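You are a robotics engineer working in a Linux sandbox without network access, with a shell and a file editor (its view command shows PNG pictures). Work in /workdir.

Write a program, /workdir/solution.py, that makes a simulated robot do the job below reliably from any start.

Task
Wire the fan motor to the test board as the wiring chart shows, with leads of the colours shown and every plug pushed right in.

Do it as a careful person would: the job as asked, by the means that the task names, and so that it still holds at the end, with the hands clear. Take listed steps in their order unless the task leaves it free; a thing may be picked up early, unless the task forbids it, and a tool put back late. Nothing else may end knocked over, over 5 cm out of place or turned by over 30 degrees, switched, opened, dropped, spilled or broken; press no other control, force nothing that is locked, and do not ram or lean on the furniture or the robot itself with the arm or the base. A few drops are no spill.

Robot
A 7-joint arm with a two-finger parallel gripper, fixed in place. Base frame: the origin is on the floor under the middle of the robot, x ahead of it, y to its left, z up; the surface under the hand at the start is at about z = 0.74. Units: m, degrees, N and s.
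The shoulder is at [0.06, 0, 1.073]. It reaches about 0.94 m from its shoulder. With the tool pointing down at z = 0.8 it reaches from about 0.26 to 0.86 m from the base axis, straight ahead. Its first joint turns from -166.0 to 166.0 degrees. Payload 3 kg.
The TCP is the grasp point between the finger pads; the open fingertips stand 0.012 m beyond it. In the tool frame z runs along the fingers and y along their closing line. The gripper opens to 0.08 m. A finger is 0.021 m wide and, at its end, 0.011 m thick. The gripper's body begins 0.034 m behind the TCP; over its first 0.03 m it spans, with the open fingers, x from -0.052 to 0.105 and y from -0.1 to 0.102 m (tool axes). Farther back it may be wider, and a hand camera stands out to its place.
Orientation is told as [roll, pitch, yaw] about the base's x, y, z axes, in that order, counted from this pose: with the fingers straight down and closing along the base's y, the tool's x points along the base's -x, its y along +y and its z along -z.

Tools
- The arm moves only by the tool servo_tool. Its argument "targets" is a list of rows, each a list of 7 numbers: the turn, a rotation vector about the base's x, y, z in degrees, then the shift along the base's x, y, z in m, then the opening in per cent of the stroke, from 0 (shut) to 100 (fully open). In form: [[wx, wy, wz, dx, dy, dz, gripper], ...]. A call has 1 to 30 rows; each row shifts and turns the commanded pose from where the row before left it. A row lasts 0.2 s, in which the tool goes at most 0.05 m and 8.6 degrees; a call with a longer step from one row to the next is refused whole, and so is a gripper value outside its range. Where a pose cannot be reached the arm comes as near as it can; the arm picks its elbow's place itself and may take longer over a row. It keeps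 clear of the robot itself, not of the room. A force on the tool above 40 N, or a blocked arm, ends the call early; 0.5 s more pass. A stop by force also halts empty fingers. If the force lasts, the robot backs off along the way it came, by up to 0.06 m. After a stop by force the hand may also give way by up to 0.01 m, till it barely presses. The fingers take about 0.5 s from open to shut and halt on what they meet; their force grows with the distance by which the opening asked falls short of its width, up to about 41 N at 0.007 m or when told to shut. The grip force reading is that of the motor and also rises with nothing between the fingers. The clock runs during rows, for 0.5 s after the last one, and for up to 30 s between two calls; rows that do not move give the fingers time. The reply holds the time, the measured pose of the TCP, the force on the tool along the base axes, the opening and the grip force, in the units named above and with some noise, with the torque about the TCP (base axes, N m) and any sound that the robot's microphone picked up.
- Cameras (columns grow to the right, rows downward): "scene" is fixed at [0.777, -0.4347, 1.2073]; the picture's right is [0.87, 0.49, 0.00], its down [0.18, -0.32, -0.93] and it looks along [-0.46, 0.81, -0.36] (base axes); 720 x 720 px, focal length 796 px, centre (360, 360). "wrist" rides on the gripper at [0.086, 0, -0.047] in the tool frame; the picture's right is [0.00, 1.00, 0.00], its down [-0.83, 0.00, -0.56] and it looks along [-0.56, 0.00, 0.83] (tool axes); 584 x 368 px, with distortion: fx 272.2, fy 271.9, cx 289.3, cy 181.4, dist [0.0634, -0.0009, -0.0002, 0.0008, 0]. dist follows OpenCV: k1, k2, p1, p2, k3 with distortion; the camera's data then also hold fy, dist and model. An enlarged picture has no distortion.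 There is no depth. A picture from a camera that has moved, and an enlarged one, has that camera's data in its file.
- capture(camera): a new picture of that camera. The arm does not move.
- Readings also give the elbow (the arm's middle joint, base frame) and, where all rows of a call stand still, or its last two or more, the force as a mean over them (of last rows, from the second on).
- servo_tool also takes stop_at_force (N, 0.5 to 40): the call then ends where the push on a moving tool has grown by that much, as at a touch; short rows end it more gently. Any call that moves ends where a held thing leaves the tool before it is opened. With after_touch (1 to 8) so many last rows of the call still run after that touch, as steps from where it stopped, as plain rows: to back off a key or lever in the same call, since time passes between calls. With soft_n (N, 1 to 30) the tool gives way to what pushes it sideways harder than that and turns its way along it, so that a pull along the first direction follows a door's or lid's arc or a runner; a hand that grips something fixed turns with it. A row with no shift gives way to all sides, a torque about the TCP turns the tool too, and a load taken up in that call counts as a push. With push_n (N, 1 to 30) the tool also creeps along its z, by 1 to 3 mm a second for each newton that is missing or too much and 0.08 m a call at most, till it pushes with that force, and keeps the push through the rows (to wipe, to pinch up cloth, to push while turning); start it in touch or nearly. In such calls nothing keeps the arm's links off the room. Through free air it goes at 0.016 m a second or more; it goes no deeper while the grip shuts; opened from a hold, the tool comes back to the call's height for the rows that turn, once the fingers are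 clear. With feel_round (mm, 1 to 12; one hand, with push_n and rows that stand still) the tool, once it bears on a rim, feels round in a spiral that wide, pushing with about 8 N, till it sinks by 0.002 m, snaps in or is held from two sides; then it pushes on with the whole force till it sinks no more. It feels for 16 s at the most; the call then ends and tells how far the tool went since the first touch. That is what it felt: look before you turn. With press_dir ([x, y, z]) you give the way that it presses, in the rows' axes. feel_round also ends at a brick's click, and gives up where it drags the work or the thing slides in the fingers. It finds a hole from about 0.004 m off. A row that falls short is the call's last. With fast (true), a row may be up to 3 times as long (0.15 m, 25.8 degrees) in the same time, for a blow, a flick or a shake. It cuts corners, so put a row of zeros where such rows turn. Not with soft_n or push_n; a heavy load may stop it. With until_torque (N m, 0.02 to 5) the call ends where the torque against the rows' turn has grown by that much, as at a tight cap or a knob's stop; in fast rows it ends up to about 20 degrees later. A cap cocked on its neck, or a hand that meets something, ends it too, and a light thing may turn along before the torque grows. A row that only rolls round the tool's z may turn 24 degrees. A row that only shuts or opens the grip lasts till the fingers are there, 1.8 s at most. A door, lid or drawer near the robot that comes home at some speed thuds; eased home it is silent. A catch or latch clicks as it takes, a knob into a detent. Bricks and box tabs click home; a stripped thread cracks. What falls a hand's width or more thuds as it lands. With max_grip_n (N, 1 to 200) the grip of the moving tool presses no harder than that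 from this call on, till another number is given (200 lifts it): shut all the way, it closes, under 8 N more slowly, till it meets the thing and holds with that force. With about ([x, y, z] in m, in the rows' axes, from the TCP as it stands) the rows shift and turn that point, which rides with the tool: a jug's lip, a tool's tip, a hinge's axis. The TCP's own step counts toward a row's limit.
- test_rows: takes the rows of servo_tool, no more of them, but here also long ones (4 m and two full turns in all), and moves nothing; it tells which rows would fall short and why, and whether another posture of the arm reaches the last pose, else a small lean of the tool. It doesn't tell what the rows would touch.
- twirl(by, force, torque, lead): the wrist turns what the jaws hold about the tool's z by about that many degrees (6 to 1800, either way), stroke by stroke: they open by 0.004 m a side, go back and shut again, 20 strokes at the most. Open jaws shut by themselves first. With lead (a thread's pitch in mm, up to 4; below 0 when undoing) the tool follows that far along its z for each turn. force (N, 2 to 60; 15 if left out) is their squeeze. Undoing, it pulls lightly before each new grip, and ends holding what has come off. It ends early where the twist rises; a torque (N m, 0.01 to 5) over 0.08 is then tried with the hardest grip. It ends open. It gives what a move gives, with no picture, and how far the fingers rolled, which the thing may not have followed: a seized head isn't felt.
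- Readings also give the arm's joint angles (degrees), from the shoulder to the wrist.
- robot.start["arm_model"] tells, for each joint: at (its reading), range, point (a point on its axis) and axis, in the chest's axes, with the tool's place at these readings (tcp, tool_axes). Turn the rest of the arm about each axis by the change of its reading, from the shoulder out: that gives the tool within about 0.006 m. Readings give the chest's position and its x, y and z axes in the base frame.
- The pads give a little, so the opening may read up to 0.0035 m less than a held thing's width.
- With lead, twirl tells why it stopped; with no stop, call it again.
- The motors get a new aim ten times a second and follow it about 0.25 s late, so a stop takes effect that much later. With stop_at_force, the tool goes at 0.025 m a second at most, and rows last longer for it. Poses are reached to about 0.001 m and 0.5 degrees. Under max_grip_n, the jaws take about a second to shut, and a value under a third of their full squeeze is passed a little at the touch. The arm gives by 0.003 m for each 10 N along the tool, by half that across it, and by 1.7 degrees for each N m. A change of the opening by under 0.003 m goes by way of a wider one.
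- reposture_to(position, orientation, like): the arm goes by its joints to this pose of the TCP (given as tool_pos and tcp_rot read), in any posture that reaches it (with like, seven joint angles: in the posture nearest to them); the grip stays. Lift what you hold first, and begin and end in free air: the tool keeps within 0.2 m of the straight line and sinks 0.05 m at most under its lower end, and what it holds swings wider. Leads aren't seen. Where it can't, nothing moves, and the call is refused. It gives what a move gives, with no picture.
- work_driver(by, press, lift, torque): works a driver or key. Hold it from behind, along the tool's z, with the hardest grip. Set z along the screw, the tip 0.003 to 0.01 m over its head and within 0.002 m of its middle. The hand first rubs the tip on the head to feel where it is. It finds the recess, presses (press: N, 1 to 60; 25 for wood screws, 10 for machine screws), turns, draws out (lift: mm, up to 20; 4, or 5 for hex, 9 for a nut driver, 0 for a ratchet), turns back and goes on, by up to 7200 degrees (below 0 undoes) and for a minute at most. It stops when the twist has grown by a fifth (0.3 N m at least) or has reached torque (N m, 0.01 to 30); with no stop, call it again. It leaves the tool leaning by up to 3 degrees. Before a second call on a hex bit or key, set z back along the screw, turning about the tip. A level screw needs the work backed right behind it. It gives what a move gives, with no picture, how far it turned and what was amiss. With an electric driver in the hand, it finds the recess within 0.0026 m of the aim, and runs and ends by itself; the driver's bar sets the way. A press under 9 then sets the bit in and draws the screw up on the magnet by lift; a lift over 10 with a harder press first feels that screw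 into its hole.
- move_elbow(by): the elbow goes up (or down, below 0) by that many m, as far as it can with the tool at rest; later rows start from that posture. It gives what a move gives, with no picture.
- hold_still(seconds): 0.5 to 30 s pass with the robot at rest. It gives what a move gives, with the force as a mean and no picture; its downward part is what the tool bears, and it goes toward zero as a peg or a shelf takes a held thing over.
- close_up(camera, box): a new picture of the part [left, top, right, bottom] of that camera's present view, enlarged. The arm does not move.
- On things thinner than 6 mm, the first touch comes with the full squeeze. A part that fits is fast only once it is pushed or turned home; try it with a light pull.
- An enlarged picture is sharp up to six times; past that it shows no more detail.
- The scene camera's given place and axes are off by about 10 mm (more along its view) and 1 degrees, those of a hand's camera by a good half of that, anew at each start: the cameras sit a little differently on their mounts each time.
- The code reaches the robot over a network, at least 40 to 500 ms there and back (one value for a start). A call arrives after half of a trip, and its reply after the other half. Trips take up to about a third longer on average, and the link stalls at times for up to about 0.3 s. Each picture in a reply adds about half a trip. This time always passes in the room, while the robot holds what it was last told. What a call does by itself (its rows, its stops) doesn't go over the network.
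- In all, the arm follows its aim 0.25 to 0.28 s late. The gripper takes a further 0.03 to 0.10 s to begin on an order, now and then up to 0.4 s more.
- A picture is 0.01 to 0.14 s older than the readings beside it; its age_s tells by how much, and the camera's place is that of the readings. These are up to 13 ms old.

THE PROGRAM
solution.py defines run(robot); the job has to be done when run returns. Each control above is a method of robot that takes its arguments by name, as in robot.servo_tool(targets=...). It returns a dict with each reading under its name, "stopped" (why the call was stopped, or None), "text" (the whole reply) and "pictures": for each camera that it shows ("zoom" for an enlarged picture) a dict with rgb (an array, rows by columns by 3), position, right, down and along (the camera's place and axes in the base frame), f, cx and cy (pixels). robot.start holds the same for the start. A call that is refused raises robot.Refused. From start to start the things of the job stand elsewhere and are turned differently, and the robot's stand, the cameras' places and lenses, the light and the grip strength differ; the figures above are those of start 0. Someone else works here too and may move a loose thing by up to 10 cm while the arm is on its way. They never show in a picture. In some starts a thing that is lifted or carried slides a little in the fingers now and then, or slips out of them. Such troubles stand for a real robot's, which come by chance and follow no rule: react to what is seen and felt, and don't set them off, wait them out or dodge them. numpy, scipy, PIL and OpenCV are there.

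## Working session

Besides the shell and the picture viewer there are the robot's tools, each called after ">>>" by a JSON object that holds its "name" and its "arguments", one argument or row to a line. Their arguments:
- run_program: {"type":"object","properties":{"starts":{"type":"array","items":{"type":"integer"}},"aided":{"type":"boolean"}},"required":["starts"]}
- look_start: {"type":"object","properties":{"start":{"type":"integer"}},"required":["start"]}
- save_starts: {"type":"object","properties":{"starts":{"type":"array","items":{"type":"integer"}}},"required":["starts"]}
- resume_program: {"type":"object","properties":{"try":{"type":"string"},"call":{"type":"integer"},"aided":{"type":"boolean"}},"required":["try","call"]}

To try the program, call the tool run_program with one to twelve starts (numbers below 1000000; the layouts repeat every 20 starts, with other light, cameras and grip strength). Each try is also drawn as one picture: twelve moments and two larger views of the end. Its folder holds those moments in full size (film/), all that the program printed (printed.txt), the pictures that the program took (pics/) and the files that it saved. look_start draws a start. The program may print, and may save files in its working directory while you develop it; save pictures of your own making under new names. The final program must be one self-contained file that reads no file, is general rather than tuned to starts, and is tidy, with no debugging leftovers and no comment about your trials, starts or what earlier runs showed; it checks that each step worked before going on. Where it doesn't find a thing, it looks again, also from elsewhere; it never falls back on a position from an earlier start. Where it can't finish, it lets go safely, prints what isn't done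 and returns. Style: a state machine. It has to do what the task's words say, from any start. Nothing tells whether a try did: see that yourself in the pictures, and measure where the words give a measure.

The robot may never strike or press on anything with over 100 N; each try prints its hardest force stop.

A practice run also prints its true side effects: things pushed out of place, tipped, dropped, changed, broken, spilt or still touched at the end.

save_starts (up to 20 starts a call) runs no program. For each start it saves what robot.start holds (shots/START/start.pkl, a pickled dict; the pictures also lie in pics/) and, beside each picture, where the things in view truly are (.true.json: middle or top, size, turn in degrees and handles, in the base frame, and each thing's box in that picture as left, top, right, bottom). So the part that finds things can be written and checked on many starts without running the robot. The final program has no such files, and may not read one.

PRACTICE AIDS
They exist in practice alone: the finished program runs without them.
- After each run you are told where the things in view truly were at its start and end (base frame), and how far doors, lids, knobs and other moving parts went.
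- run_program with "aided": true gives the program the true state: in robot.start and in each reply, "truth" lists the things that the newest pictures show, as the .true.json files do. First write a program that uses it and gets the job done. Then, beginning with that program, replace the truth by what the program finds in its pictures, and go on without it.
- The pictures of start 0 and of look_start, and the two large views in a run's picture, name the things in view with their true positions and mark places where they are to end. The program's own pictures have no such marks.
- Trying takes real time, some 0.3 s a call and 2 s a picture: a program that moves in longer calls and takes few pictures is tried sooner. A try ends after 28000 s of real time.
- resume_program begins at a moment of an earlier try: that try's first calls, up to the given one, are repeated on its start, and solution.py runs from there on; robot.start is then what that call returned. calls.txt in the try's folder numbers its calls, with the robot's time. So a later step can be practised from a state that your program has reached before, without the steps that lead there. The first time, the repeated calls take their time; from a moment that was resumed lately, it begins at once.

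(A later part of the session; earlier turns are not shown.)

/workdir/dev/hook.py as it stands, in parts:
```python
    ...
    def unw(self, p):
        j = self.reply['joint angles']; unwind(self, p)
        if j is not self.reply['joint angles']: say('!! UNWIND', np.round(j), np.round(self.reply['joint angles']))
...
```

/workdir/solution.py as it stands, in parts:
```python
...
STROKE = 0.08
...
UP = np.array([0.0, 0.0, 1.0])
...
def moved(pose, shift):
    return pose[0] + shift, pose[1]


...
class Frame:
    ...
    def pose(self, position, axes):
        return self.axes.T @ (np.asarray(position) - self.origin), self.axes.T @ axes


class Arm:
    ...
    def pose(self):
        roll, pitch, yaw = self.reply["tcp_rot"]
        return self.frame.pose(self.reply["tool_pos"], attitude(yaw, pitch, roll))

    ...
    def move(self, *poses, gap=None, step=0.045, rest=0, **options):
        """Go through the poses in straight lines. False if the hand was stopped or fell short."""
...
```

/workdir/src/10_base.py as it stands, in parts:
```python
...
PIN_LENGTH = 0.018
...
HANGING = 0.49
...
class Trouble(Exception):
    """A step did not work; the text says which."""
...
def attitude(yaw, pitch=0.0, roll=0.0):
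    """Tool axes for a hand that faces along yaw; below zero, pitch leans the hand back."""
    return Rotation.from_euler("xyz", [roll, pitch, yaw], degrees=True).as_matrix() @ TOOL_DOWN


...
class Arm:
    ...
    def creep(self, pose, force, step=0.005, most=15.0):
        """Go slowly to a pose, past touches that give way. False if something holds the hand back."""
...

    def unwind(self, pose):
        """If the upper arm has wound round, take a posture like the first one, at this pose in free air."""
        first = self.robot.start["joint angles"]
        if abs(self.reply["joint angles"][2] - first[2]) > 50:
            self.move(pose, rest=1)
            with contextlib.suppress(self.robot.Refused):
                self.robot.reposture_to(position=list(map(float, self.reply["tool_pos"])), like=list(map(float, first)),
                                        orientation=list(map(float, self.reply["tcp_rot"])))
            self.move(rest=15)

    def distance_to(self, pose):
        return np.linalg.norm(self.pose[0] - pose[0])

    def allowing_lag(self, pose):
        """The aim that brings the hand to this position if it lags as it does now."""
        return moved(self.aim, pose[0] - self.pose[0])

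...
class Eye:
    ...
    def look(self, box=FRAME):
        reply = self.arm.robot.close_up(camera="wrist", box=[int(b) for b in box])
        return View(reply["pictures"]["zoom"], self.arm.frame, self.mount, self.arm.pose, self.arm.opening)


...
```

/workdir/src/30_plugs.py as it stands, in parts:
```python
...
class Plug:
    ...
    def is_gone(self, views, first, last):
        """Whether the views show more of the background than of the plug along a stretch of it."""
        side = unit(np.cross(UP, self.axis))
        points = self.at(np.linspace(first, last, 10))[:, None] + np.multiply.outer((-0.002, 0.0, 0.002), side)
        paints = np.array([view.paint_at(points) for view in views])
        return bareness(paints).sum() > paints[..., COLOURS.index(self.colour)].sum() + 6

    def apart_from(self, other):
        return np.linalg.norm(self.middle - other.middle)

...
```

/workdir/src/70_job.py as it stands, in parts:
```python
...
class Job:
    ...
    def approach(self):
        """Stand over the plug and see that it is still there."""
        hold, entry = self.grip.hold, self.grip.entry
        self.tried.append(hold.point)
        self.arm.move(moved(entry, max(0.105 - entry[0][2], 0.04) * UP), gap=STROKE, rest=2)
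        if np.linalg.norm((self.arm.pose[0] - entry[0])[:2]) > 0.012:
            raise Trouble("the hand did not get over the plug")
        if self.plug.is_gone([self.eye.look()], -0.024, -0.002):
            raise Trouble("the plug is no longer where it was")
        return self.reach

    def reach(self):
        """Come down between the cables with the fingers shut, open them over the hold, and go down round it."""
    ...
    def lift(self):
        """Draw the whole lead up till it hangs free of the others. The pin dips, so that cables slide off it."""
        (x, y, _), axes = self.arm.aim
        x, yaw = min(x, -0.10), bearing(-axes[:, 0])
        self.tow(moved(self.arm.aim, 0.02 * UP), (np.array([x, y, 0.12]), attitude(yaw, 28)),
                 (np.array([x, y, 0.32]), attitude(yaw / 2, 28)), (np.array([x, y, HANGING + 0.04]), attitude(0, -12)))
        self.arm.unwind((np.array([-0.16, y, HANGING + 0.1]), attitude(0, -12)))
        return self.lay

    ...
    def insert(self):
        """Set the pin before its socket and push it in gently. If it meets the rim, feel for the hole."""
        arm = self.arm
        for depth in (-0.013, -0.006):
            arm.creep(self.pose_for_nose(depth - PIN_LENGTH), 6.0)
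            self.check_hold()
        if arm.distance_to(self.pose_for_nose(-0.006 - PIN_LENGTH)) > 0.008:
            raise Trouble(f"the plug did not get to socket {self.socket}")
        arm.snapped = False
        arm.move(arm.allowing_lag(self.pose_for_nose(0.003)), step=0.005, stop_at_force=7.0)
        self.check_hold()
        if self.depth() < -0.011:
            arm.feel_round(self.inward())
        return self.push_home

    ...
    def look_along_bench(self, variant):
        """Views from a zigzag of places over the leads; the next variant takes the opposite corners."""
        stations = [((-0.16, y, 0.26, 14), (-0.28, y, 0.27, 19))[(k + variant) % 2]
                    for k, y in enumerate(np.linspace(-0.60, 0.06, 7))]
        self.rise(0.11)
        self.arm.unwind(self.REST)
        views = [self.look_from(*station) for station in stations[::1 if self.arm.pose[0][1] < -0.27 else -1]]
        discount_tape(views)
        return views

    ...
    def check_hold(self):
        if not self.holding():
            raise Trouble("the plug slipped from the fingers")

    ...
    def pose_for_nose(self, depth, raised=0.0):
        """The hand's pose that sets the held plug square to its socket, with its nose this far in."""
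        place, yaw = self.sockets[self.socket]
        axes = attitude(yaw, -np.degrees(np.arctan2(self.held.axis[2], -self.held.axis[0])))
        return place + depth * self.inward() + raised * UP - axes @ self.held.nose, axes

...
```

```bash
cd /workdir; cat src/50_grips.py; cat dev/hook.py dev/sm.py dev/lg.sh dev/u.py dev/r
```

```text
# ---------------------------------------------------------------- room for the hand

def standing_points(first, second):
    """Points on things that stand up from the bench, by stereo between two views side by side."""
    cell, middle = 0.001, (first.position + second.position) / 2
    base = (second.position - first.position) * (1, 1, 0)
    across, down = unit(base) * cell, np.cross(UP, unit(base)) * cell
    corner = middle * (1, 1, 0) + (0.08, 0, 0) - 300 * across - 200 * down
    flats = []
    for view in (first, second):
        picture = np.dstack([np.log(view.rgb + 8.0) * 46, view.paint[..., 3] - view.paint[..., :2].max(2)])
        flats.append(cv2.warpPerspective(picture, view.homography(corner, across, down), (600, 400),
                                         flags=cv2.INTER_LINEAR | cv2.WARP_INVERSE_MAP))
    left, right = [np.clip(128 + 3 * (flat - cv2.GaussianBlur(flat, (0, 0), 6))[..., :3], 0, 255).astype(np.uint8)
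                   for flat in flats]
    matcher = cv2.StereoSGBM_create(-6, 48, 5, 600, 2400, 1, 31, 15, 150, 1, cv2.STEREO_SGBM_MODE_HH)
    shift = matcher.compute(left, right) / 16 * cell
    edges = np.abs(cv2.Sobel(cv2.GaussianBlur(flats[0][..., 1], (0, 0), 1.0), -1, 1, 0)) > 8
    counts = cv2.erode(np.minimum(flats[0][..., 3], flats[1][..., 3]), np.ones((7, 7))) > 0.7
    rows, cols = np.nonzero(edges & counts & (shift > 0))
    ground = corner + cols[:, None] * across + rows[:, None] * down
    share = shift[rows, cols] / (shift[rows, cols] + np.linalg.norm(base))
    points = ground + (first.position - ground) * share[:, None]
    beside = (points[:, 1] > 0.035) | (points[:, 1] < -0.56)
    return points[beside & (points[:, 2] > 0.018) & (points[:, 0] < 0.03)]


class Relief:
    """How high the solid things stand over each spot of the bench."""

    CELL = 0.002
    CORNER = np.array([-0.5, -0.85])

    def __init__(self, sockets, standing, seated, loose):
        self.heights = np.zeros((350, 600), np.float32)
        self.add(standing + 0.004 * UP, 0.012)
        ends = sockets[max(sockets)][0][1] - 0.028, sockets[1][0][1] + 0.025
        for front, top in ((-0.003, BOARD_HEIGHT + 0.003), (0.032, 0.25)):
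            (row, first), (_, last) = self.cells(np.array([[front, y] for y in ends]))
            self.heights[row:, first:last] = top
        for plug in seated:
            self.add(plug.at(np.arange(-BODY_LENGTH, 0, 0.002)) + 0.007 * UP, 0.008)
            self.add(plug.at(np.arange(-TAIL_LENGTH, 0, 0.002)) + 0.003 * UP, 0.004)
        for plug in loose:
            self.add(plug.at(np.arange(-BODY_LENGTH, -0.003, 0.002)) + 0.001 * UP, 0.004)
            self.add(plug.at(np.arange(-TAIL_LENGTH + 0.004, PIN_LENGTH - 0.002, 0.002)), 0.0)

    def cells(self, points):
        cells = np.round((points[..., :2] - self.CORNER) / self.CELL).astype(int)
        return np.clip(cells, 0, np.array(self.heights.shape) - 1)

    def add(self, points, radius):
        layer = np.zeros_like(self.heights)
        np.maximum.at(layer, tuple(self.cells(points).T), points[:, 2])
        disc = cv2.getStructuringElement(cv2.MORPH_ELLIPSE, (2 * round(radius / self.CELL) + 1,) * 2)
        self.heights = np.maximum(self.heights, cv2.dilate(layer, disc))

    def clearance(self, pose, gap):
        points = pose[0] + hand_points(round(gap, 3)) @ pose[1].T
        return (points[:, 2] - self.heights[tuple(self.cells(points).T)]).min()


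@functools.cache
def hand_points(gap):
    """Points on the underside of the hand, in the tool's axes."""
    def plate(xs, ys, z):
        return [(x, y, z) for x in np.linspace(*xs, int(np.ptp(xs) / 0.004) + 2)
                for y in np.linspace(*ys, int(np.ptp(ys) / 0.004) + 2)]

    points = plate((-0.021, 0.021), (-0.095, 0.095), -0.034) + plate((-0.029, 0.029), (-0.101, 0.101), -0.05)
    points += plate((-0.052, -0.029), (-0.022, 0.022), -0.047) + plate((0.03, 0.105), (-0.024, 0.024), -0.046)
    for side, z in itertools.product((1, -1), np.linspace(FINGER_TIP, -0.034, 7)):
        outer = gap / 2 + FINGER_THICK + 0.35 * (FINGER_TIP - z)
        points += plate((-FINGER_HALF, FINGER_HALF), (side * gap / 2, side * outer), z)
    return np.array(points)


Hold = collections.namedtuple("Hold", "purpose cost point direction radius")
Grip = collections.namedtuple("Grip", "cost hold pose gap entry")


def holds(plug, views):
    """Where to take a lead: by the plug to plug it in, or by the plug or the cable to lay it aside first."""
    yield Hold("plug in", 0.0, plug.at(-GRIP_BACK), plug.axis, PLUG_RADIUS)
    yield Hold("plug in", 0.7, plug.at(-GRIP_BACK - 0.005), plug.axis, PLUG_RADIUS)
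    for cost, point in ((2.5, plug.middle), (2.7, plug.at(-0.002))):
        yield Hold("lay aside", cost, point, plug.axis * np.copysign(1, plug.axis[0]), PLUG_RADIUS)
    *_, (paths, costs) = follow_cable(views, plug, 16)
    path = paths[costs.argmin()]
    for k in range(3, 16, 2):
        along = unit((path[k - 1] - path[k + 1]) * (1, 1, 0))
        yield Hold("lay aside", 3.0 + 0.08 * k, path[k], along * np.copysign(1, along[0]), CABLE_RADIUS)


def pose_over(point, axes, tip_height):
    """The pose whose fingers pass the point and end at this height."""
    height = tip_height - FINGER_TIP * axes[2, 2] + FINGER_HALF * abs(axes[2, 0])
    return point + axes[:, 2] * (height - point[2]) / axes[2, 2], axes


def stiffness(cables):
    """How hard it is to bend cables aside at these points: hardest right behind a seated plug."""
    return (cables[:, 2] > 0.026) / (0.012 + (-TAIL_LENGTH - cables[:, 0]).clip(0))


def way_in(over, cables, relief):
    """The best pose at the height of this one for the shut fingers to come down between the cables."""
    position, axes = over
    level = np.column_stack([np.cross(axes[:, 1], UP), axes[:, 1]])
    tips = position + FINGER_TIP * axes[:, 2]
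    cables = cables[cables[:, 2] > tips[2]]
    spots = ((cables - tips) @ level)[:, None]
    steps = np.array(list(itertools.product(np.arange(-0.036, 0.037, 0.003), repeat=2)))
    room = (np.abs(spots - steps) - (FINGER_HALF, FINGER_THICK)).max(2).min(0, initial=1.0)
    crossed = (np.abs(spots - steps / 2) < np.abs(steps) / 2 + (FINGER_HALF, 0.0)).all(2)
    costs = 25 * np.linalg.norm(steps * (1.0, 1.3), axis=1) + 4 * ramp(-room, -0.005, 0.001) ** 2
    costs += 3 * (crossed * np.abs(spots[..., 1]) * stiffness(cables)[:, None]).max(0, initial=0.0)
    for k in np.argsort(costs)[:60]:
        way = [moved(over, share * level @ steps[k]) for share in (1.0, 0.5)]
        if all(relief.clearance(pose, 0.0) > 0.0 for pose in way):
            return way[0], costs[k]
    return over, np.inf


def grip_options(hold, cables):
    """Ways to set the fingers round a hold, as (cost, pose, gap): turned, leaning, and more or less open."""
    point, rise = hold.point, np.degrees(np.arcsin(hold.direction[2]))
    for turn, lean in itertools.product((0, 8, -8, 16, -16, 24, -24), (6, 11, 16)):
        yaw = wrap(bearing(hold.direction) + turn)
        axes = attitude(yaw, -lean - rise)
        awkward = (turn / 18) ** 2 + ((lean - 6) / 12) ** 2 + (yaw / 75) ** 4 + (rise / 25) ** 2
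        awkward += 3 * ramp(-point[0], 0.24, 0.31)
        ahead, aside, above = ((cables - point) @ np.column_stack([heading(yaw), heading(yaw + 90), UP])).T
        beside = np.abs(ahead + above.clip(0) * np.tan(np.radians(lean))) < FINGER_HALF + 0.003
        for margin in (0.006, 0.004, 0.0025):
            gap = 2 * (hold.radius + margin) + 0.024 * abs(np.sin(np.radians(turn)))
            pressed = (gap / 2 + FINGER_THICK + 0.002 + 0.25 * above.clip(0) - np.abs(aside)).clip(0) * beside
            on_cable = ((pressed > 0) & (above < 0.003)).sum() > 3
            pinched = beside & (np.abs(aside) < gap / 2) & (above > 0.009 - 2 * hold.radius) & (above < 0.011)
            cost = (hold.cost + awkward + 150 * (0.006 - margin) + on_cable * (0.4 + (lean / 10) ** 2)
                    + 2.5 * ramp(pinched.sum(), 3, 25) + (pressed * stiffness(cables)).max(initial=0.0))
            tips = max(point[2] + hold.radius - 0.011, 0.0042 if on_cable else hold.radius / 6)
            if abs(yaw) < 110 and not (on_cable and hold.radius == CABLE_RADIUS):
                yield cost, pose_over(point, axes, tips), gap


def plan_grip(hold, relief, cables, best):
    """The best grip on a hold for which the hand has room, if it beats the best so far."""
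    off_line = np.cross(cables - hold.point, hold.direction)
    cables = cables[np.linalg.norm(off_line * (0.6, 0.6, 1.0), axis=1) > 0.0045]
    for cost, pose, gap in sorted(grip_options(hold, cables), key=lambda option: option[0]):
        if cost < best.cost and relief.clearance(pose, gap + 0.002) >= 0.0:
            entry, detour = way_in(pose_over(hold.point, pose[1], hold.point[2] + hold.radius + 0.003), cables, relief)
            if cost + detour < best.cost:
                best = Grip(cost + detour, hold, pose, gap, entry)
    return best


def free_place(pose, ahead, clutter, relief, anchor):
    """The best pose near this one to lay down a plug that lies some way ahead of the hand; its cable must reach."""
    def cost(position):
        apart = (clutter - position)[:, :2] @ pose[1][:2, :2] / (0.035, 0.022)
        hand = position - ahead
        crowd = np.log1p(np.exp(-(apart ** 2).sum(1)).sum()) + 10 * (relief.clearance((hand, pose[1]), 0.03) < 0)
        strain = 8 * ramp(abs(position[1] - anchor[1]), 0.18, 0.33) + 4 * ramp(-hand[0], 0.22, 0.3)
        return crowd + strain + 10 * abs(position[1] - pose[0][1])

    rows = np.clip(pose[0][1] + np.arange(-0.12, 0.121, 0.015), -0.52, -0.01)
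    places = [np.array([x, y, pose[0][2]]) for x in (-0.11, -0.135, -0.16) for y in rows]
    return min(places, key=cost) - ahead, pose[1]


def landing(views, wire, sockets):
    """The socket for a hanging lead's held plug, and how its other plug should lie: on a clear spot near its own."""
    cell, corner = 0.002, np.array([-0.30, -0.62, 0.004])
    crowds = []
    for view in views:
        grid = view.homography(corner, heading(0) * cell, heading(90) * cell)
        flat = cv2.warpPerspective(view.paint, grid, (146, 360), flags=cv2.INTER_LINEAR | cv2.WARP_INVERSE_MAP)
        leads = flat[..., :3].max(2)
        crowd = leads + 4 * cv2.morphologyEx(leads, cv2.MORPH_OPEN, np.ones((5, 5))) + 0.5 * (1 - flat[..., 3])
        crowds.append(cv2.GaussianBlur(crowd, (0, 0), 0.026 / cell, sigmaY=0.017 / cell))
    y, x = np.mgrid[:360, :146] * cell + corner[1::-1, None, None]
    common = 9 * np.min(crowds, 0) + 0.3 * ((x + 0.14) / 0.06) ** 2
    common[(x < -0.22) | (x > -0.085) | (y < -0.54) | (y > 0.015)] = np.inf
    choices = []
    for first, second in (wire.ends, wire.ends[::-1]):
        here, there = sockets[first][0][1], sockets[second][0][1]
        costs = common + 1.2 * np.exp(-((y - here) / 0.035) ** 2) + 0.5 * ((y - here) * (there - here) < 0)
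        costs += ((y - there) / 0.22) ** 2 + 3 * ramp(np.hypot(x + TAIL_LENGTH, y - here), 0.17, 0.30)
        best = np.unravel_index(costs.argmin(), costs.shape)
        axis = unit(np.array([1.0, 3 * (y[best] - here), 0.0]))
        nose = np.array([x[best], y[best], PLUG_RADIUS]) + axis * BODY_LENGTH / 2
        choices.append((costs[best], first, Plug(wire.colour, nose, axis)))
    return min(choices)[1:]




# ---- development only
def _hook():
    import pickle, time, builtins
    np.set_printoptions(precision=4, suppress=True, linewidth=200)
    log = open('log.txt', 'w'); jl = open('joints.txt', 'w'); t0 = time.time(); ctx = {'n': 0}
    def say(*a):
        builtins.print(*a, file=log, flush=True)
    globals()['print'] = lambda *a: (say('!!', *a), builtins.print(*a) if str(a[0]).startswith('Not') else None)
    move = Arm.move
    def logged(self, *poses, **k):
        ok = move(self, *poses, **k); r = self.reply
        if not ok and not r['stopped']: say('!! # SHORT'); say('   ', r['text'][200:600].replace('\n', ' '))
        if r['stopped'] and 'limit' in r['stopped']: say('!! HARD', r['stopped'][15:80])
        if not ctx.get('loud') and r.get('heard'): say('!! heard', r['heard'])
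        if 'pop' in str(r.get('heard')) or 'thud' in str(r.get('heard')): say('!! heard', r['heard'])
        jl.write('%d %s %s\n' % (ctx['n'], (self.pose[0] * 1000).round(), np.round(r['joint angles']))); jl.flush()
        if ctx.get('loud') or not ok:
            e = Rotation.from_matrix(self.pose[1] @ TOOL_DOWN).as_euler('xyz', degrees=True)
            say('   t%.0f' % r['time'], 'p', (self.pose[0] * 1000).round(1), 'aim-p', ((self.aim[0] - self.pose[0]) * 1000).round(1), e.round(1), 'F', self.force.round(1), 'op', r['opening'], r['grasp_force'], r.get('heard', ''), (r['stopped'] or '')[:70])
        return ok
    Arm.move = logged
    feel = Arm.feel_round
    def felt(self, d):
        feel(self, d); say('!! # F')
    Arm.feel_round = felt
    unwind = Arm.unwind
    def unw(self, p):
        j = self.reply['joint angles']; unwind(self, p)
        if j is not self.reply['joint angles']: say('!! UNWIND', np.round(j), np.round(self.reply['joint angles']))
    Arm.unwind = unw
    jc = joining_costs
    def jcl(*a):
        c = jc(*a); say('!! # ends', np.sort(c)[:3].round(1).clip(0, 99)); return c
    globals()['joining_costs'] = jcl
    look = Eye.look
    def seen(self, *a):
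        v = look(self, *a); ctx['views'].append(dict(v.__dict__)); return v
    Eye.look = seen
    def wrap_state(name):
        f = getattr(Job, name)
        def g(self):
            ctx['views'] = []; ctx['loud'] = name not in ('survey', 'find_board', 'find_neighbours', 'read_chart'); ctx['n'] += 1
            say('== %d %s t=%.0f real=%.0f' % (ctx['n'], name, self.arm.reply['time'], time.time() - t0))
            try:
                return f(self)
            finally:
                P = lambda p: None if p is None else (p.colour, p.nose, p.axis, p.score)
                if name == 'survey':
                    say('   ', ' '.join('%s%.2f(%d,%d,%d;%d)' % (p.colour[0], p.score, *(p.middle * 1000), bearing(p.axis)) for p in self.loose))
                    say('!! #', ' '.join('B%d(%d,%d,%d;%d)%s' % (k, *(p.middle * 1000), bearing(p.axis), '' if p in self.loose else '?') for k, p in self.free_ends.items())) if self.free_ends else None
                if name in ('insert', 'push_home') and self.held: say('!! depth', self.depth(), 'snap' if self.arm.snapped else '')
                if name == 'lay' and self.laid: say('!! # land', self.socket, (self.laid.middle * 1000).round(), round(bearing(self.laid.axis)))
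                if name == 'withdraw':
                    out = []
                    for k, p in sorted(self.seated.items()):
                        f2 = fit_plug([v.without([q for q in self.seated.values() if q is not p]) for v in self.views], p)
                        out.append('%d%s%.1f(%.1f)' % (k, p.colour[0], f2.score, (f2.nose - p.nose)[0] * 1000))
                    say('!! END', len(self.seated), ' '.join(out))
                if name == 'choose' and self.grip and self.grip.pose:
                    gr = self.grip
                    say('   ', self.plug.colour, (self.plug.middle * 1000).round(), 'yaw %.0f' % bearing(self.plug.axis), '->', self.wire.ends, 'cost %.2f gap %.3f' % (gr.cost, gr.gap), Rotation.from_matrix(gr.pose[1] @ TOOL_DOWN).as_euler('xyz', degrees=True).round(), (gr.pose[0] * 1000).round(1), 'entry', ((gr.entry[0] - gr.pose[0]) * 1000).round(), gr.hold.purpose, gr.hold.cost)
                if ctx['views'] and name != 'find_board':
                    pickle.dump(dict(origin=self.arm.frame.origin, axes=self.arm.frame.axes, sockets=self.sockets, views=ctx['views'], standing=self.standing, loose=[P(p) for p in self.loose], seated={k: P(p) for k, p in self.seated.items()}, leads=[], free_ends={k: P(p) for k, p in self.free_ends.items()}, laid=P(self.laid), held=P(self.held), plug=P(self.plug), socket=self.socket, mount=self.eye.mount, wires=[(w.colour, *w.ends) for w in self.wires]), open('s%03d_%s.pkl' % (ctx['n'], name), 'wb'))
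        setattr(Job, name, g)
    Job.MOST_SETBACKS = 12
    for name in STATES:
        if hasattr(Job, name): wrap_state(name)
STATES = 'find_board read_chart find_neighbours survey choose approach reach take unplug press_again lift lay carry insert push_home release put_down withdraw inspect press'.split()
_hook()
import sys,re
brief='-b' in sys.argv
for r in [a for a in sys.argv[1:] if a!='-b']:
    L=open(r+'/log.txt').read().split('\n');out='';rows=[]
    for i,l in enumerate(L):
        if l.startswith('== ') and ' choose' in l and i+1<len(L):
            if out:rows.append(out)
            out=l.split()[1]+' '+re.sub(r'\s+',' ',L[i+1]).replace('[ ','[').replace('. ',' ').replace('.]',']').replace(' plug in 0.0','').replace('-0 ','0 ')[:130]
        elif l.startswith('!! depth'):out+=' d%.1f%s%s'%(1000*float(l.split()[2]),'S' if 'snap' in l else '','F' if l.endswith('F') else '')
        elif l.startswith('!! END'):rows.append(out);out=l[3:]
        elif l.startswith('!! #'):out+=' '+l[4:]
        elif l.startswith('!!'):out+=' | '+l[3:70]
    rows.append(out)
    t=[l for l in L if l.startswith('== ')][-1]
    print('#####',r,t,len(rows))
    rows=[o for k,o in enumerate(rows) if not(k and o.split()[1:]==rows[k-1].split()[1:])]
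    for o in rows:
        o=o.replace('Setback: ','').replace('the fingers ','').replace('the plug ','').replace('no plug that is still wanted was seen within reach','NOPLUG').replace('did not get down','not down')
        if not brief or '|' in o or 'F' in o or 'END' in o or 'aside' in o or 'SHORT' in o or o.count(' d-')+o.count(' d0')>2:print(o)
#!/bin/bash
# lg.sh run from to
awk -v a=$2 -v b=$3 '/^== /{n=$2} n>=a&&n<=b' /workdir/runs/$1/log.txt | sed 's/stopped in row/STOP/; s/: the force on the tool changed.*//; s/  */ /g; s/\[ /[/g' | cut -c1-${4:-170}
import sys,json,glob,pickle,os,cv2,numpy as np
np.set_printoptions(precision=4,suppress=True,linewidth=200)
def load_src(*skip):
    g={'__name__':'sol'}
    for f in sorted(glob.glob('/workdir/src/*.py')):
        exec(compile(open(f).read(),f,'exec'),g)
    return g
globals().update({k:v for k,v in load_src().items() if not k.startswith('__')})
def pic(f):
    d=json.load(open(f[:-4]+'.json'));d={k:(np.array(v) if isinstance(v,list) else v) for k,v in d.items()}
    d['rgb']=cv2.imread(f)[:,:,::-1].copy();return d
def board_of(run):
    for l in open(run+'/printed.txt'):
        if l.startswith('board ['):
            import re;o,y,m=re.match(r"board (\[.*?\]) (\S+) (\[.*?\])",l).groups();o,y,m=eval(o),eval(y),eval(m);return Frame(o,y),np.array(m)
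def view(f,fr=None,m=None):
    if fr is None:
        b=board_of(os.path.dirname(os.path.dirname(f)));fr,m=b if b else (Frame(),np.zeros(6))
    return View(pic(f),fr,m)
def sheet(ims,cols,out='/workdir/v/a.png',sc=1):
    ims=[cv2.resize(i,None,fx=sc,fy=sc,interpolation=cv2.INTER_AREA if sc<1 else cv2.INTER_CUBIC) if sc!=1 else i for i in ims]
    ims=[np.dstack([i]*3) if i.ndim==2 else i for i in ims]
    H=max(i.shape[0] for i in ims);W=max(i.shape[1] for i in ims)
    ims=[cv2.copyMakeBorder(np.ascontiguousarray(i),0,H-i.shape[0],0,W-i.shape[1],0) for i in ims]
    while len(ims)%cols: ims.append(ims[0]*0)
    cv2.imwrite(out,np.vstack([np.hstack(ims[r:r+cols]) for r in range(0,len(ims),cols)])[:,:,::-1])
def data(run):
    d=pickle.load(open(run+'/data.pkl','rb'));vs=[]
    for x in d['views']:
        v=View.__new__(View);v.__dict__.update(x);vs.append(v)
    d['views']=vs;return d
def truth_plugs(n,d):
    out={}
    for cam in ('scene','wrist'):
        for t in json.load(open('/workdir/shots/%d/pics/000_%s.true.json'%(n%20,cam)))['things']:
            if t['name'].endswith(' plug'):
                p=d['axes'].T@(np.array(t['centre'])-d['origin']);yaw=wrap(90+t['yaw']-np.degrees(np.arctan2(d['axes'][1,0],d['axes'][0,0])))
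                out[tuple(t['centre'])]=(t['name'].split()[0],p,yaw)
    return list(out.values())
def state(run,n):
    f=glob.glob('/workdir/runs/%s/s%03d_*.pkl'%(run,n))[0];d=pickle.load(open(f,'rb'));vs=[]
    for x in d['views']:
        v=View.__new__(View);v.__dict__.update(x);vs.append(v)
    d['views']=vs;memo={};M=lambda p:p and memo.setdefault((p[0],tuple(p[1])),Plug(*p))
    d['loose']=[M(p) for p in d['loose']];d['seated']={k:M(p) for k,p in d['seated'].items()};d['held']=M(d['held']);d['plug']=M(d['plug']);d['leads']=[tuple(map(M,l)) for l in d['leads']]
    d['free_ends']={k:M(p) for k,p in d.get('free_ends',{}).items()};d['laid']=M(d.get('laid'))
    return d
def topx(P):return np.round(np.stack([(.22-P[...,1])/.00125,(.03-P[...,0])/.00125],-1)).astype(np.int32)
def dots(im,P,zmax=.08):
    P=P[np.argsort(P[:,2])];q=topx(P);ok=(q>=0).all(1)&(q[:,0]<im.shape[1])&(q[:,1]<im.shape[0])
    if ok.any():im[q[ok,1],q[ok,0]]=cv2.applyColorMap((P[ok,2]/zmax*255).clip(0,255).astype(np.uint8)[:,None],cv2.COLORMAP_JET)[:,0,::-1]
    return im
#!/bin/bash
# run python from stdin with u.py available
cd /workdir/dev; exec python3 -
```

```bash
cd /workdir; cp -r src dev/src_014; python3 - <<'E'
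import re
p='src/10_base.py';s=open(p).read()
s=s.replace('''    def unwind(self, pose):
        """If the upper arm has wound round, take a posture like the first one, at this pose in free air."""
        first = self.robot.start["joint angles"]
        if abs(self.reply["joint angles"][2] - first[2]) > 50:''','''    def unwind(self, pose, degrees):
        """If the upper arm has wound round this far, take a posture like the first one, at this pose in free air."""
        first = self.robot.start["joint angles"]
        if abs(self.reply["joint angles"][2] - first[2]) > degrees:''')
open(p,'w').write(s)
p='src/70_job.py';s=open(p).read()
s=s.replace("self.arm.unwind((np.array([-0.16, y, HANGING + 0.1]), attitude(0, -12)))","self.arm.unwind((np.array([-0.16, y, HANGING + 0.1]), attitude(0, -12)), 50)")
s=s.replace("self.arm.unwind(self.REST)","self.arm.unwind(self.REST, 25)")
s=s.replace('''        for depth in (-0.013, -0.006):
            arm.creep(self.pose_for_nose(depth - PIN_LENGTH), 6.0)
            self.check_hold()
        if arm.distance_to(self.pose_for_nose(-0.006 - PIN_LENGTH)) > 0.008:
            raise Trouble(f"the plug did not get to socket {self.socket}")
''','''        for depth in (-0.014, -0.009):
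            arm.creep(self.pose_for_nose(depth - PIN_LENGTH), 6.0)
            self.check_hold()
        if arm.distance_to(self.pose_for_nose(-0.009 - PIN_LENGTH)) > 0.008:
            raise Trouble(f"the plug did not get to socket {self.socket}")
        arm.creep(arm.allowing_lag(self.pose_for_nose(-0.004 - PIN_LENGTH)), 6.0)
''')
s=s.replace('''        """Stand over the plug and see that it is still there."""
        hold, entry = self.grip.hold, self.grip.entry
        self.tried.append(hold.point)
''','''        """Stand over the plug and see that it is still there; if it is found in the same place again, it is."""
        hold, entry = self.grip.hold, self.grip.entry
        found_again = self.missed is not None and self.missed.apart_from(self.plug) < 0.004
        self.missed = None
''')
s=s.replace('''            raise Trouble("the hand did not get over the plug")
        if self.plug.is_gone([self.eye.look()], -0.024, -0.002):
            raise Trouble("the plug is no longer where it was")
        return self.reach
''','''            self.tried.append(hold.point)
            raise Trouble("the hand did not get over the plug")
        if not found_again and self.plug.is_gone([self.eye.look()], -0.024, -0.002):
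            self.missed = self.plug
            raise Trouble("the plug is no longer where it was")
        self.tried.append(hold.point)
        return self.reach
''')
open(p,'w').write(s)
E
sed -n '/def approach/,/def reach/p' src/70_job.py
```

```text
    def approach(self):
        """Stand over the plug and see that it is still there; if it is found in the same place again, it is."""
        hold, entry = self.grip.hold, self.grip.entry
        found_again = self.missed is not None and self.missed.apart_from(self.plug) < 0.004
        self.missed = None
        self.arm.move(moved(entry, max(0.105 - entry[0][2], 0.04) * UP), gap=STROKE, rest=2)
        if np.linalg.norm((self.arm.pose[0] - entry[0])[:2]) > 0.012:
            self.tried.append(hold.point)
            raise Trouble("the hand did not get over the plug")
        if not found_again and self.plug.is_gone([self.eye.look()], -0.024, -0.002):
            self.missed = self.plug
            raise Trouble("the plug is no longer where it was")
        self.tried.append(hold.point)
        return self.reach

    def reach(self):
```

```bash
cd /workdir; python3 - <<'E'
p='src/70_job.py';s=open(p).read()
a=s.index('    def approach(self):');b=s.index('    def reach(self):')
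s=s[:a]+'''    def approach(self):
        """Stand over the plug and see that it is still there, unless it has now been found there twice."""
        hold, entry = self.grip.hold, self.grip.entry
        first_try = all(np.linalg.norm(point - hold.point) > 0.012 for point in self.tried)
        self.tried.append(hold.point)
        self.arm.move(moved(entry, max(0.105 - entry[0][2], 0.04) * UP), gap=STROKE, rest=2)
        if np.linalg.norm((self.arm.pose[0] - entry[0])[:2]) > 0.012:
            raise Trouble("the hand did not get over the plug")
        if first_try and self.plug.is_gone([self.eye.look()], -0.024, -0.002):
            raise Trouble("the plug is no longer where it was")
        return self.reach

'''+s[b:]
open(p,'w').write(s)
p='dev/hook.py';s=open(p).read()
s=s.replace("def unw(self, p):","def unw(self, p, d):").replace("unwind(self, p)","unwind(self, p, d)")
open(p,'w').write(s)
E
diff -r src dev/src_014; cat src/*.py dev/hook.py > solution.py; python3 -c "import solution"
```

```text
diff -r src/10_base.py dev/src_014/10_base.py
179,180c179,180
<     def unwind(self, pose, degrees):
<         """If the upper arm has wound round this far, take a posture like the first one, at this pose in free air."""
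---
>     def unwind(self, pose):
>         """If the upper arm has wound round, take a posture like the first one, at this pose in free air."""
182c182
<         if abs(self.reply["joint angles"][2] - first[2]) > degrees:
---
>         if abs(self.reply["joint angles"][2] - first[2]) > 50:
diff -r src/70_job.py dev/src_014/70_job.py
93c93
<         """Stand over the plug and see that it is still there, unless it has now been found there twice."""
---
>         """Stand over the plug and see that it is still there."""
95d94
<         first_try = all(np.linalg.norm(point - hold.point) > 0.012 for point in self.tried)
100c99
<         if first_try and self.plug.is_gone([self.eye.look()], -0.024, -0.002):
---
>         if self.plug.is_gone([self.eye.look()], -0.024, -0.002):
165c164
<         self.arm.unwind((np.array([-0.16, y, HANGING + 0.1]), attitude(0, -12)), 50)
---
>         self.arm.unwind((np.array([-0.16, y, HANGING + 0.1]), attitude(0, -12)))
198c197
<         for depth in (-0.014, -0.009):
---
>         for depth in (-0.013, -0.006):
201c200
<         if arm.distance_to(self.pose_for_nose(-0.009 - PIN_LENGTH)) > 0.008:
---
>         if arm.distance_to(self.pose_for_nose(-0.006 - PIN_LENGTH)) > 0.008:
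203d201
<         arm.creep(arm.allowing_lag(self.pose_for_nose(-0.004 - PIN_LENGTH)), 6.0)
306c304
<         self.arm.unwind(self.REST, 25)
---
>         self.arm.unwind(self.REST)
```

>>> {"name": "run_program", "arguments": {
  "starts": [127,128,129,130,131,132]
}}

```text
start 127: the program ran to its end; ended at 1288 s after 780 calls; force stops 0; side effects: none; picture: runs/015_start127/film.png
truly, at the start (base frame, m): red test lead middle [0.189, 0.433, 0.742]; red plug middle [0.277, 0.533, 0.746], turned -50.0 degrees; red plug middle [0.302, 0.502, 0.746], turned -50.0 degrees; yellow test lead middle [0.264, 0.351, 0.742]; yellow plug middle [0.323, 0.47, 0.746], turned -35.0 degrees; yellow plug middle [0.356, 0.447, 0.746], turned -35.0 degrees; red test lead middle [0.273, 0.277, 0.742]; red plug middle [0.347, 0.386, 0.746], turned -43.0 degrees; red plug middle [0.377, 0.359, 0.746], turned -43.0 degrees; black test lead middle [0.359, 0.208, 0.742]; black plug middle [0.418, 0.327, 0.746], turned -35.0 degrees; black plug middle [0.451, 0.304, 0.746], turned -35.0 degrees; red test lead middle [0.455, 0.18, 0.742]; red plug middle [0.519, 0.296, 0.746], turned -38.0 degrees; red plug middle [0.55, 0.271, 0.746], turned -38.0 degrees; yellow test lead middle [0.43, 0.095, 0.743]
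truly, at the end (base frame, m): red test lead middle [0.285, 0.415, 0.756]; red plug middle [0.341, 0.529, 0.785], turned -45.0 degrees; red plug middle [0.367, 0.503, 0.785], turned -45.0 degrees; yellow test lead middle [0.53, 0.184, 0.758]; yellow plug middle [0.685, 0.185, 0.785], turned 135.0 degrees; yellow plug middle [0.524, 0.346, 0.785], turned -45.0 degrees; red test lead middle [0.339, 0.357, 0.757]; red plug middle [0.394, 0.477, 0.785], turned -45.0 degrees; red plug middle [0.472, 0.398, 0.785], turned -45.0 degrees; black test lead middle [0.463, 0.233, 0.757]; black plug middle [0.498, 0.372, 0.785], turned -45.0 degrees; black plug middle [0.606, 0.264, 0.785], turned -45.0 degrees; red test lead middle [0.288, 0.415, 0.765]; red plug middle [0.42, 0.451, 0.785], turned 134.0 degrees; red plug middle [0.315, 0.555, 0.785], turned -45.0 degrees; yellow test lead middle [0.528, 0.188, 0.757]

start 128: the program ran to its end; ended at 1387 s after 682 calls; force stops 0; side effects: none; picture: runs/015_start128/film.png
truly, at the start (base frame, m): red test lead middle [0.254, 0.54, 0.742]; red plug middle [0.359, 0.622, 0.746], turned -61.0 degrees; red plug middle [0.378, 0.587, 0.746], turned -61.0 degrees; yellow test lead middle [0.332, 0.46, 0.742]; yellow plug middle [0.433, 0.547, 0.746], turned -58.0 degrees; yellow plug middle [0.454, 0.513, 0.746], turned -58.0 degrees; red test lead middle [0.431, 0.383, 0.742]; red plug middle [0.494, 0.498, 0.746], turned -36.0 degrees; red plug middle [0.527, 0.475, 0.746], turned -36.0 degrees; black test lead middle [0.462, 0.325, 0.742]; black plug middle [0.543, 0.431, 0.746], turned -47.0 degrees; black plug middle [0.571, 0.401, 0.746], turned -47.0 degrees; red test lead middle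 [0.555, 0.294, 0.742]; red plug middle [0.631, 0.403, 0.746], turned -43.0 degrees; red plug middle [0.66, 0.376, 0.746], turned -44.0 degrees; yellow test lead middle [0.546, 0.16, 0.742]
truly, at the end (base frame, m): red test lead middle [0.381, 0.527, 0.757]; red plug middle [0.447, 0.635, 0.785], turned -45.0 degrees; red plug middle [0.473, 0.609, 0.785], turned -45.0 degrees; yellow test lead middle [0.631, 0.298, 0.762]; yellow plug middle [0.791, 0.291, 0.785], turned -45.0 degrees; yellow plug middle [0.63, 0.452, 0.785], turned 135.0 degrees; red test lead middle [0.45, 0.457, 0.755]; red plug middle [0.499, 0.583, 0.785], turned -45.0 degrees; red plug middle [0.578, 0.504, 0.785], turned -45.0 degrees; black test lead middle [0.589, 0.326, 0.757]; black plug middle [0.604, 0.478, 0.785], turned -45.0 degrees; black plug middle [0.712, 0.37, 0.785], turned -45.0 degrees; red test lead middle [0.382, 0.529, 0.766]; red plug middle [0.526, 0.557, 0.785], turned -45.0 degrees; red plug middle [0.421, 0.661, 0.785], turned 135.0 degrees; yellow test lead middle [0.621, 0.3, 0.757]

start 129: the program ran to its end; ended at 1379 s after 746 calls; force stops 0; side effects: none; picture: runs/015_start129/film.png
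truly, at the start (base frame, m): red test lead middle [0.259, 0.241, 0.742]; red plug middle [0.329, 0.353, 0.746], turned -41.0 degrees; red plug middle [0.36, 0.327, 0.746], turned -41.0 degrees; yellow test lead middle [0.276, 0.35, 0.742]; yellow plug middle [0.322, 0.474, 0.746], turned -28.0 degrees; yellow plug middle [0.357, 0.455, 0.746], turned -29.0 degrees; red test lead middle [0.365, 0.258, 0.742]; red plug middle [0.411, 0.383, 0.746], turned -29.0 degrees; red plug middle [0.446, 0.364, 0.746], turned -29.0 degrees; black test lead middle [0.418, 0.153, 0.743]; black plug middle [0.464, 0.282, 0.746], turned -26.0 degrees; black plug middle [0.491, 0.257, 0.746], turned -26.0 degrees; red test lead middle [0.456, 0.14, 0.743]; red plug middle [0.539, 0.236, 0.746], turned -47.0 degrees; red plug middle [0.57, 0.215, 0.746], turned -51.0 degrees; yellow test lead middle [0.404, 0.069, 0.743]
truly, at the end (base frame, m): red test lead middle [0.287, 0.414, 0.756]; red plug middle [0.377, 0.494, 0.785], turned -45.0 degrees; red plug middle [0.403, 0.468, 0.785], turned -45.0 degrees; yellow test lead middle [0.579, 0.133, 0.763]; yellow plug middle [0.694, 0.176, 0.785], turned 135.0 degrees; yellow plug middle [0.586, 0.284, 0.785], turned -45.0 degrees; red test lead middle [0.375, 0.32, 0.757]; red plug middle [0.429, 0.441, 0.785], turned -45.0 degrees; red plug middle [0.507, 0.363, 0.785], turned -45.0 degrees; black test lead middle [0.5, 0.197, 0.762]; black plug middle [0.642, 0.228, 0.785], turned -45.0 degrees; black plug middle [0.534, 0.337, 0.785], turned 135.0 degrees; red test lead middle [0.499, 0.22, 0.768]; red plug middle [0.481, 0.389, 0.785], turned -45.0 degrees; red plug middle [0.667, 0.202, 0.785], turned -45.0 degrees; yellow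 test lead middle [0.556, 0.153, 0.768]

start 130: the program ran to its end; ended at 1287 s after 625 calls; force stops 0; side effects: none; picture: runs/015_start130/film.png
truly, at the start (base frame, m): red test lead middle [0.085, 0.626, 0.75]; red plug middle [0.184, 0.711, 0.746], turned -59.0 degrees; red plug middle [0.204, 0.676, 0.746], turned -59.0 degrees; yellow test lead middle [0.157, 0.501, 0.742]; yellow plug middle [0.254, 0.592, 0.746], turned -55.0 degrees; yellow plug middle [0.277, 0.559, 0.746], turned -55.0 degrees; red test lead middle [0.209, 0.435, 0.742]; red plug middle [0.308, 0.523, 0.746], turned -57.0 degrees; red plug middle [0.329, 0.49, 0.746], turned -57.0 degrees; black test lead middle [0.29, 0.401, 0.742]; black plug middle [0.389, 0.489, 0.746], turned -57.0 degrees; black plug middle [0.411, 0.455, 0.746], turned -57.0 degrees; red test lead middle [0.329, 0.279, 0.742]; red plug middle [0.4, 0.392, 0.746], turned -41.0 degrees; red plug middle [0.43, 0.365, 0.746], turned -41.0 degrees; yellow test lead middle [0.382, 0.213, 0.742]
truly, at the end (base frame, m): red test lead middle [0.217, 0.55, 0.764]; red plug middle [0.244, 0.697, 0.785], turned -45.0 degrees; red plug middle [0.349, 0.592, 0.785], turned -45.0 degrees; yellow test lead middle [0.456, 0.332, 0.764]; yellow plug middle [0.614, 0.327, 0.785], turned -45.0 degrees; yellow plug middle [0.454, 0.487, 0.785], turned 136.0 degrees; red test lead middle [0.395, 0.402, 0.758]; red plug middle [0.562, 0.379, 0.785], turned -45.0 degrees; red plug middle [0.375, 0.566, 0.785], turned 134.0 degrees; black test lead middle [0.395, 0.381, 0.759]; black plug middle [0.536, 0.405, 0.785], turned -45.0 degrees; black plug middle [0.427, 0.513, 0.785], turned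 135.0 degrees; red test lead middle [0.197, 0.569, 0.769]; red plug middle [0.297, 0.644, 0.785], turned -45.0 degrees; red plug middle [0.271, 0.671, 0.785], turned 135.0 degrees; yellow test lead middle [0.445, 0.328, 0.762]

start 131: the program ran to its end; ended at 1328 s after 656 calls; force stops 0; side effects: none; picture: runs/015_start131/film.png
truly, at the start (base frame, m): red test lead middle [0.121, 0.426, 0.742]; red plug middle [0.217, 0.517, 0.746], turned -55.0 degrees; red plug middle [0.24, 0.484, 0.746], turned -55.0 degrees; yellow test lead middle [0.222, 0.36, 0.742]; yellow plug middle [0.292, 0.473, 0.746], turned -41.0 degrees; yellow plug middle [0.323, 0.447, 0.746], turned -41.0 degrees; red test lead middle [0.268, 0.296, 0.742]; red plug middle [0.334, 0.411, 0.746], turned -39.0 degrees; red plug middle [0.365, 0.386, 0.746], turned -39.0 degrees; black test lead middle [0.34, 0.248, 0.742]; black plug middle [0.405, 0.364, 0.746], turned -37.0 degrees; black plug middle [0.437, 0.34, 0.746], turned -37.0 degrees; red test lead middle [0.334, 0.163, 0.742]; red plug middle [0.413, 0.27, 0.746], turned -45.0 degrees; red plug middle [0.44, 0.242, 0.746], turned -45.0 degrees; yellow test lead middle [0.4, 0.122, 0.742]
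truly, at the end (base frame, m): red test lead middle [0.243, 0.453, 0.758]; red plug middle [0.306, 0.565, 0.785], turned -45.0 degrees; red plug middle [0.332, 0.538, 0.785], turned -45.0 degrees; yellow test lead middle [0.487, 0.223, 0.77]; yellow plug middle [0.489, 0.381, 0.785], turned -45.0 degrees; yellow plug middle [0.649, 0.221, 0.785], turned -45.0 degrees; red test lead middle [0.304, 0.391, 0.758]; red plug middle [0.358, 0.512, 0.785], turned -45.0 degrees; red plug middle [0.437, 0.434, 0.785], turned -45.0 degrees; black test lead middle [0.432, 0.274, 0.763]; black plug middle [0.571, 0.299, 0.785], turned -45.0 degrees; black plug middle [0.463, 0.407, 0.785], turned 133.0 degrees; red test lead middle [0.248, 0.45, 0.756]; red plug middle [0.28, 0.591, 0.785], turned -45.0 degrees; red plug middle [0.384, 0.486, 0.785], turned -45.0 degrees; yellow test lead middle [0.483, 0.232, 0.762]

start 132: the program ran to its end; ended at 1106 s after 634 calls; force stops 0; side effects: none; picture: runs/015_start132/film.png
truly, at the start (base frame, m): red test lead middle [0.207, 0.348, 0.744]; red plug middle [0.221, 0.481, 0.746], turned -16.0 degrees; red plug middle [0.26, 0.469, 0.746], turned -18.0 degrees; yellow test lead middle [0.216, 0.355, 0.743]; yellow plug middle [0.317, 0.44, 0.746], turned -54.0 degrees; yellow plug middle [0.339, 0.406, 0.746], turned -59.0 degrees; red test lead middle [0.296, 0.298, 0.742]; red plug middle [0.388, 0.394, 0.746], turned -53.0 degrees; red plug middle [0.412, 0.362, 0.746], turned -53.0 degrees; black test lead middle [0.364, 0.196, 0.742]; black plug middle [0.425, 0.313, 0.746], turned -36.0 degrees; black plug middle [0.458, 0.29, 0.746], turned -36.0 degrees; red test lead middle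 [0.44, 0.166, 0.742]; red plug middle [0.509, 0.281, 0.746], turned -37.0 degrees; red plug middle [0.539, 0.254, 0.746], turned -39.0 degrees; yellow test lead middle [0.498, 0.134, 0.742]
truly, at the end (base frame, m): red test lead middle [0.27, 0.436, 0.758]; red plug middle [0.315, 0.555, 0.785], turned -46.0 degrees; red plug middle [0.42, 0.451, 0.785], turned -46.0 degrees; yellow test lead middle [0.525, 0.186, 0.757]; yellow plug middle [0.524, 0.346, 0.785], turned -45.0 degrees; yellow plug middle [0.685, 0.185, 0.785], turned -45.0 degrees; red test lead middle [0.465, 0.26, 0.762]; red plug middle [0.632, 0.238, 0.785], turned -45.0 degrees; red plug middle [0.446, 0.424, 0.785], turned 135.0 degrees; black test lead middle [0.461, 0.242, 0.761]; black plug middle [0.606, 0.264, 0.785], turned -45.0 degrees; black plug middle [0.498, 0.372, 0.785], turned 135.0 degrees; red test lead middle [0.267, 0.425, 0.758]; red plug middle [0.341, 0.529, 0.785], turned -45.0 degrees; red plug middle [0.367, 0.503, 0.785], turned -45.0 degrees; yellow test lead middle [0.514, 0.184, 0.758]
```

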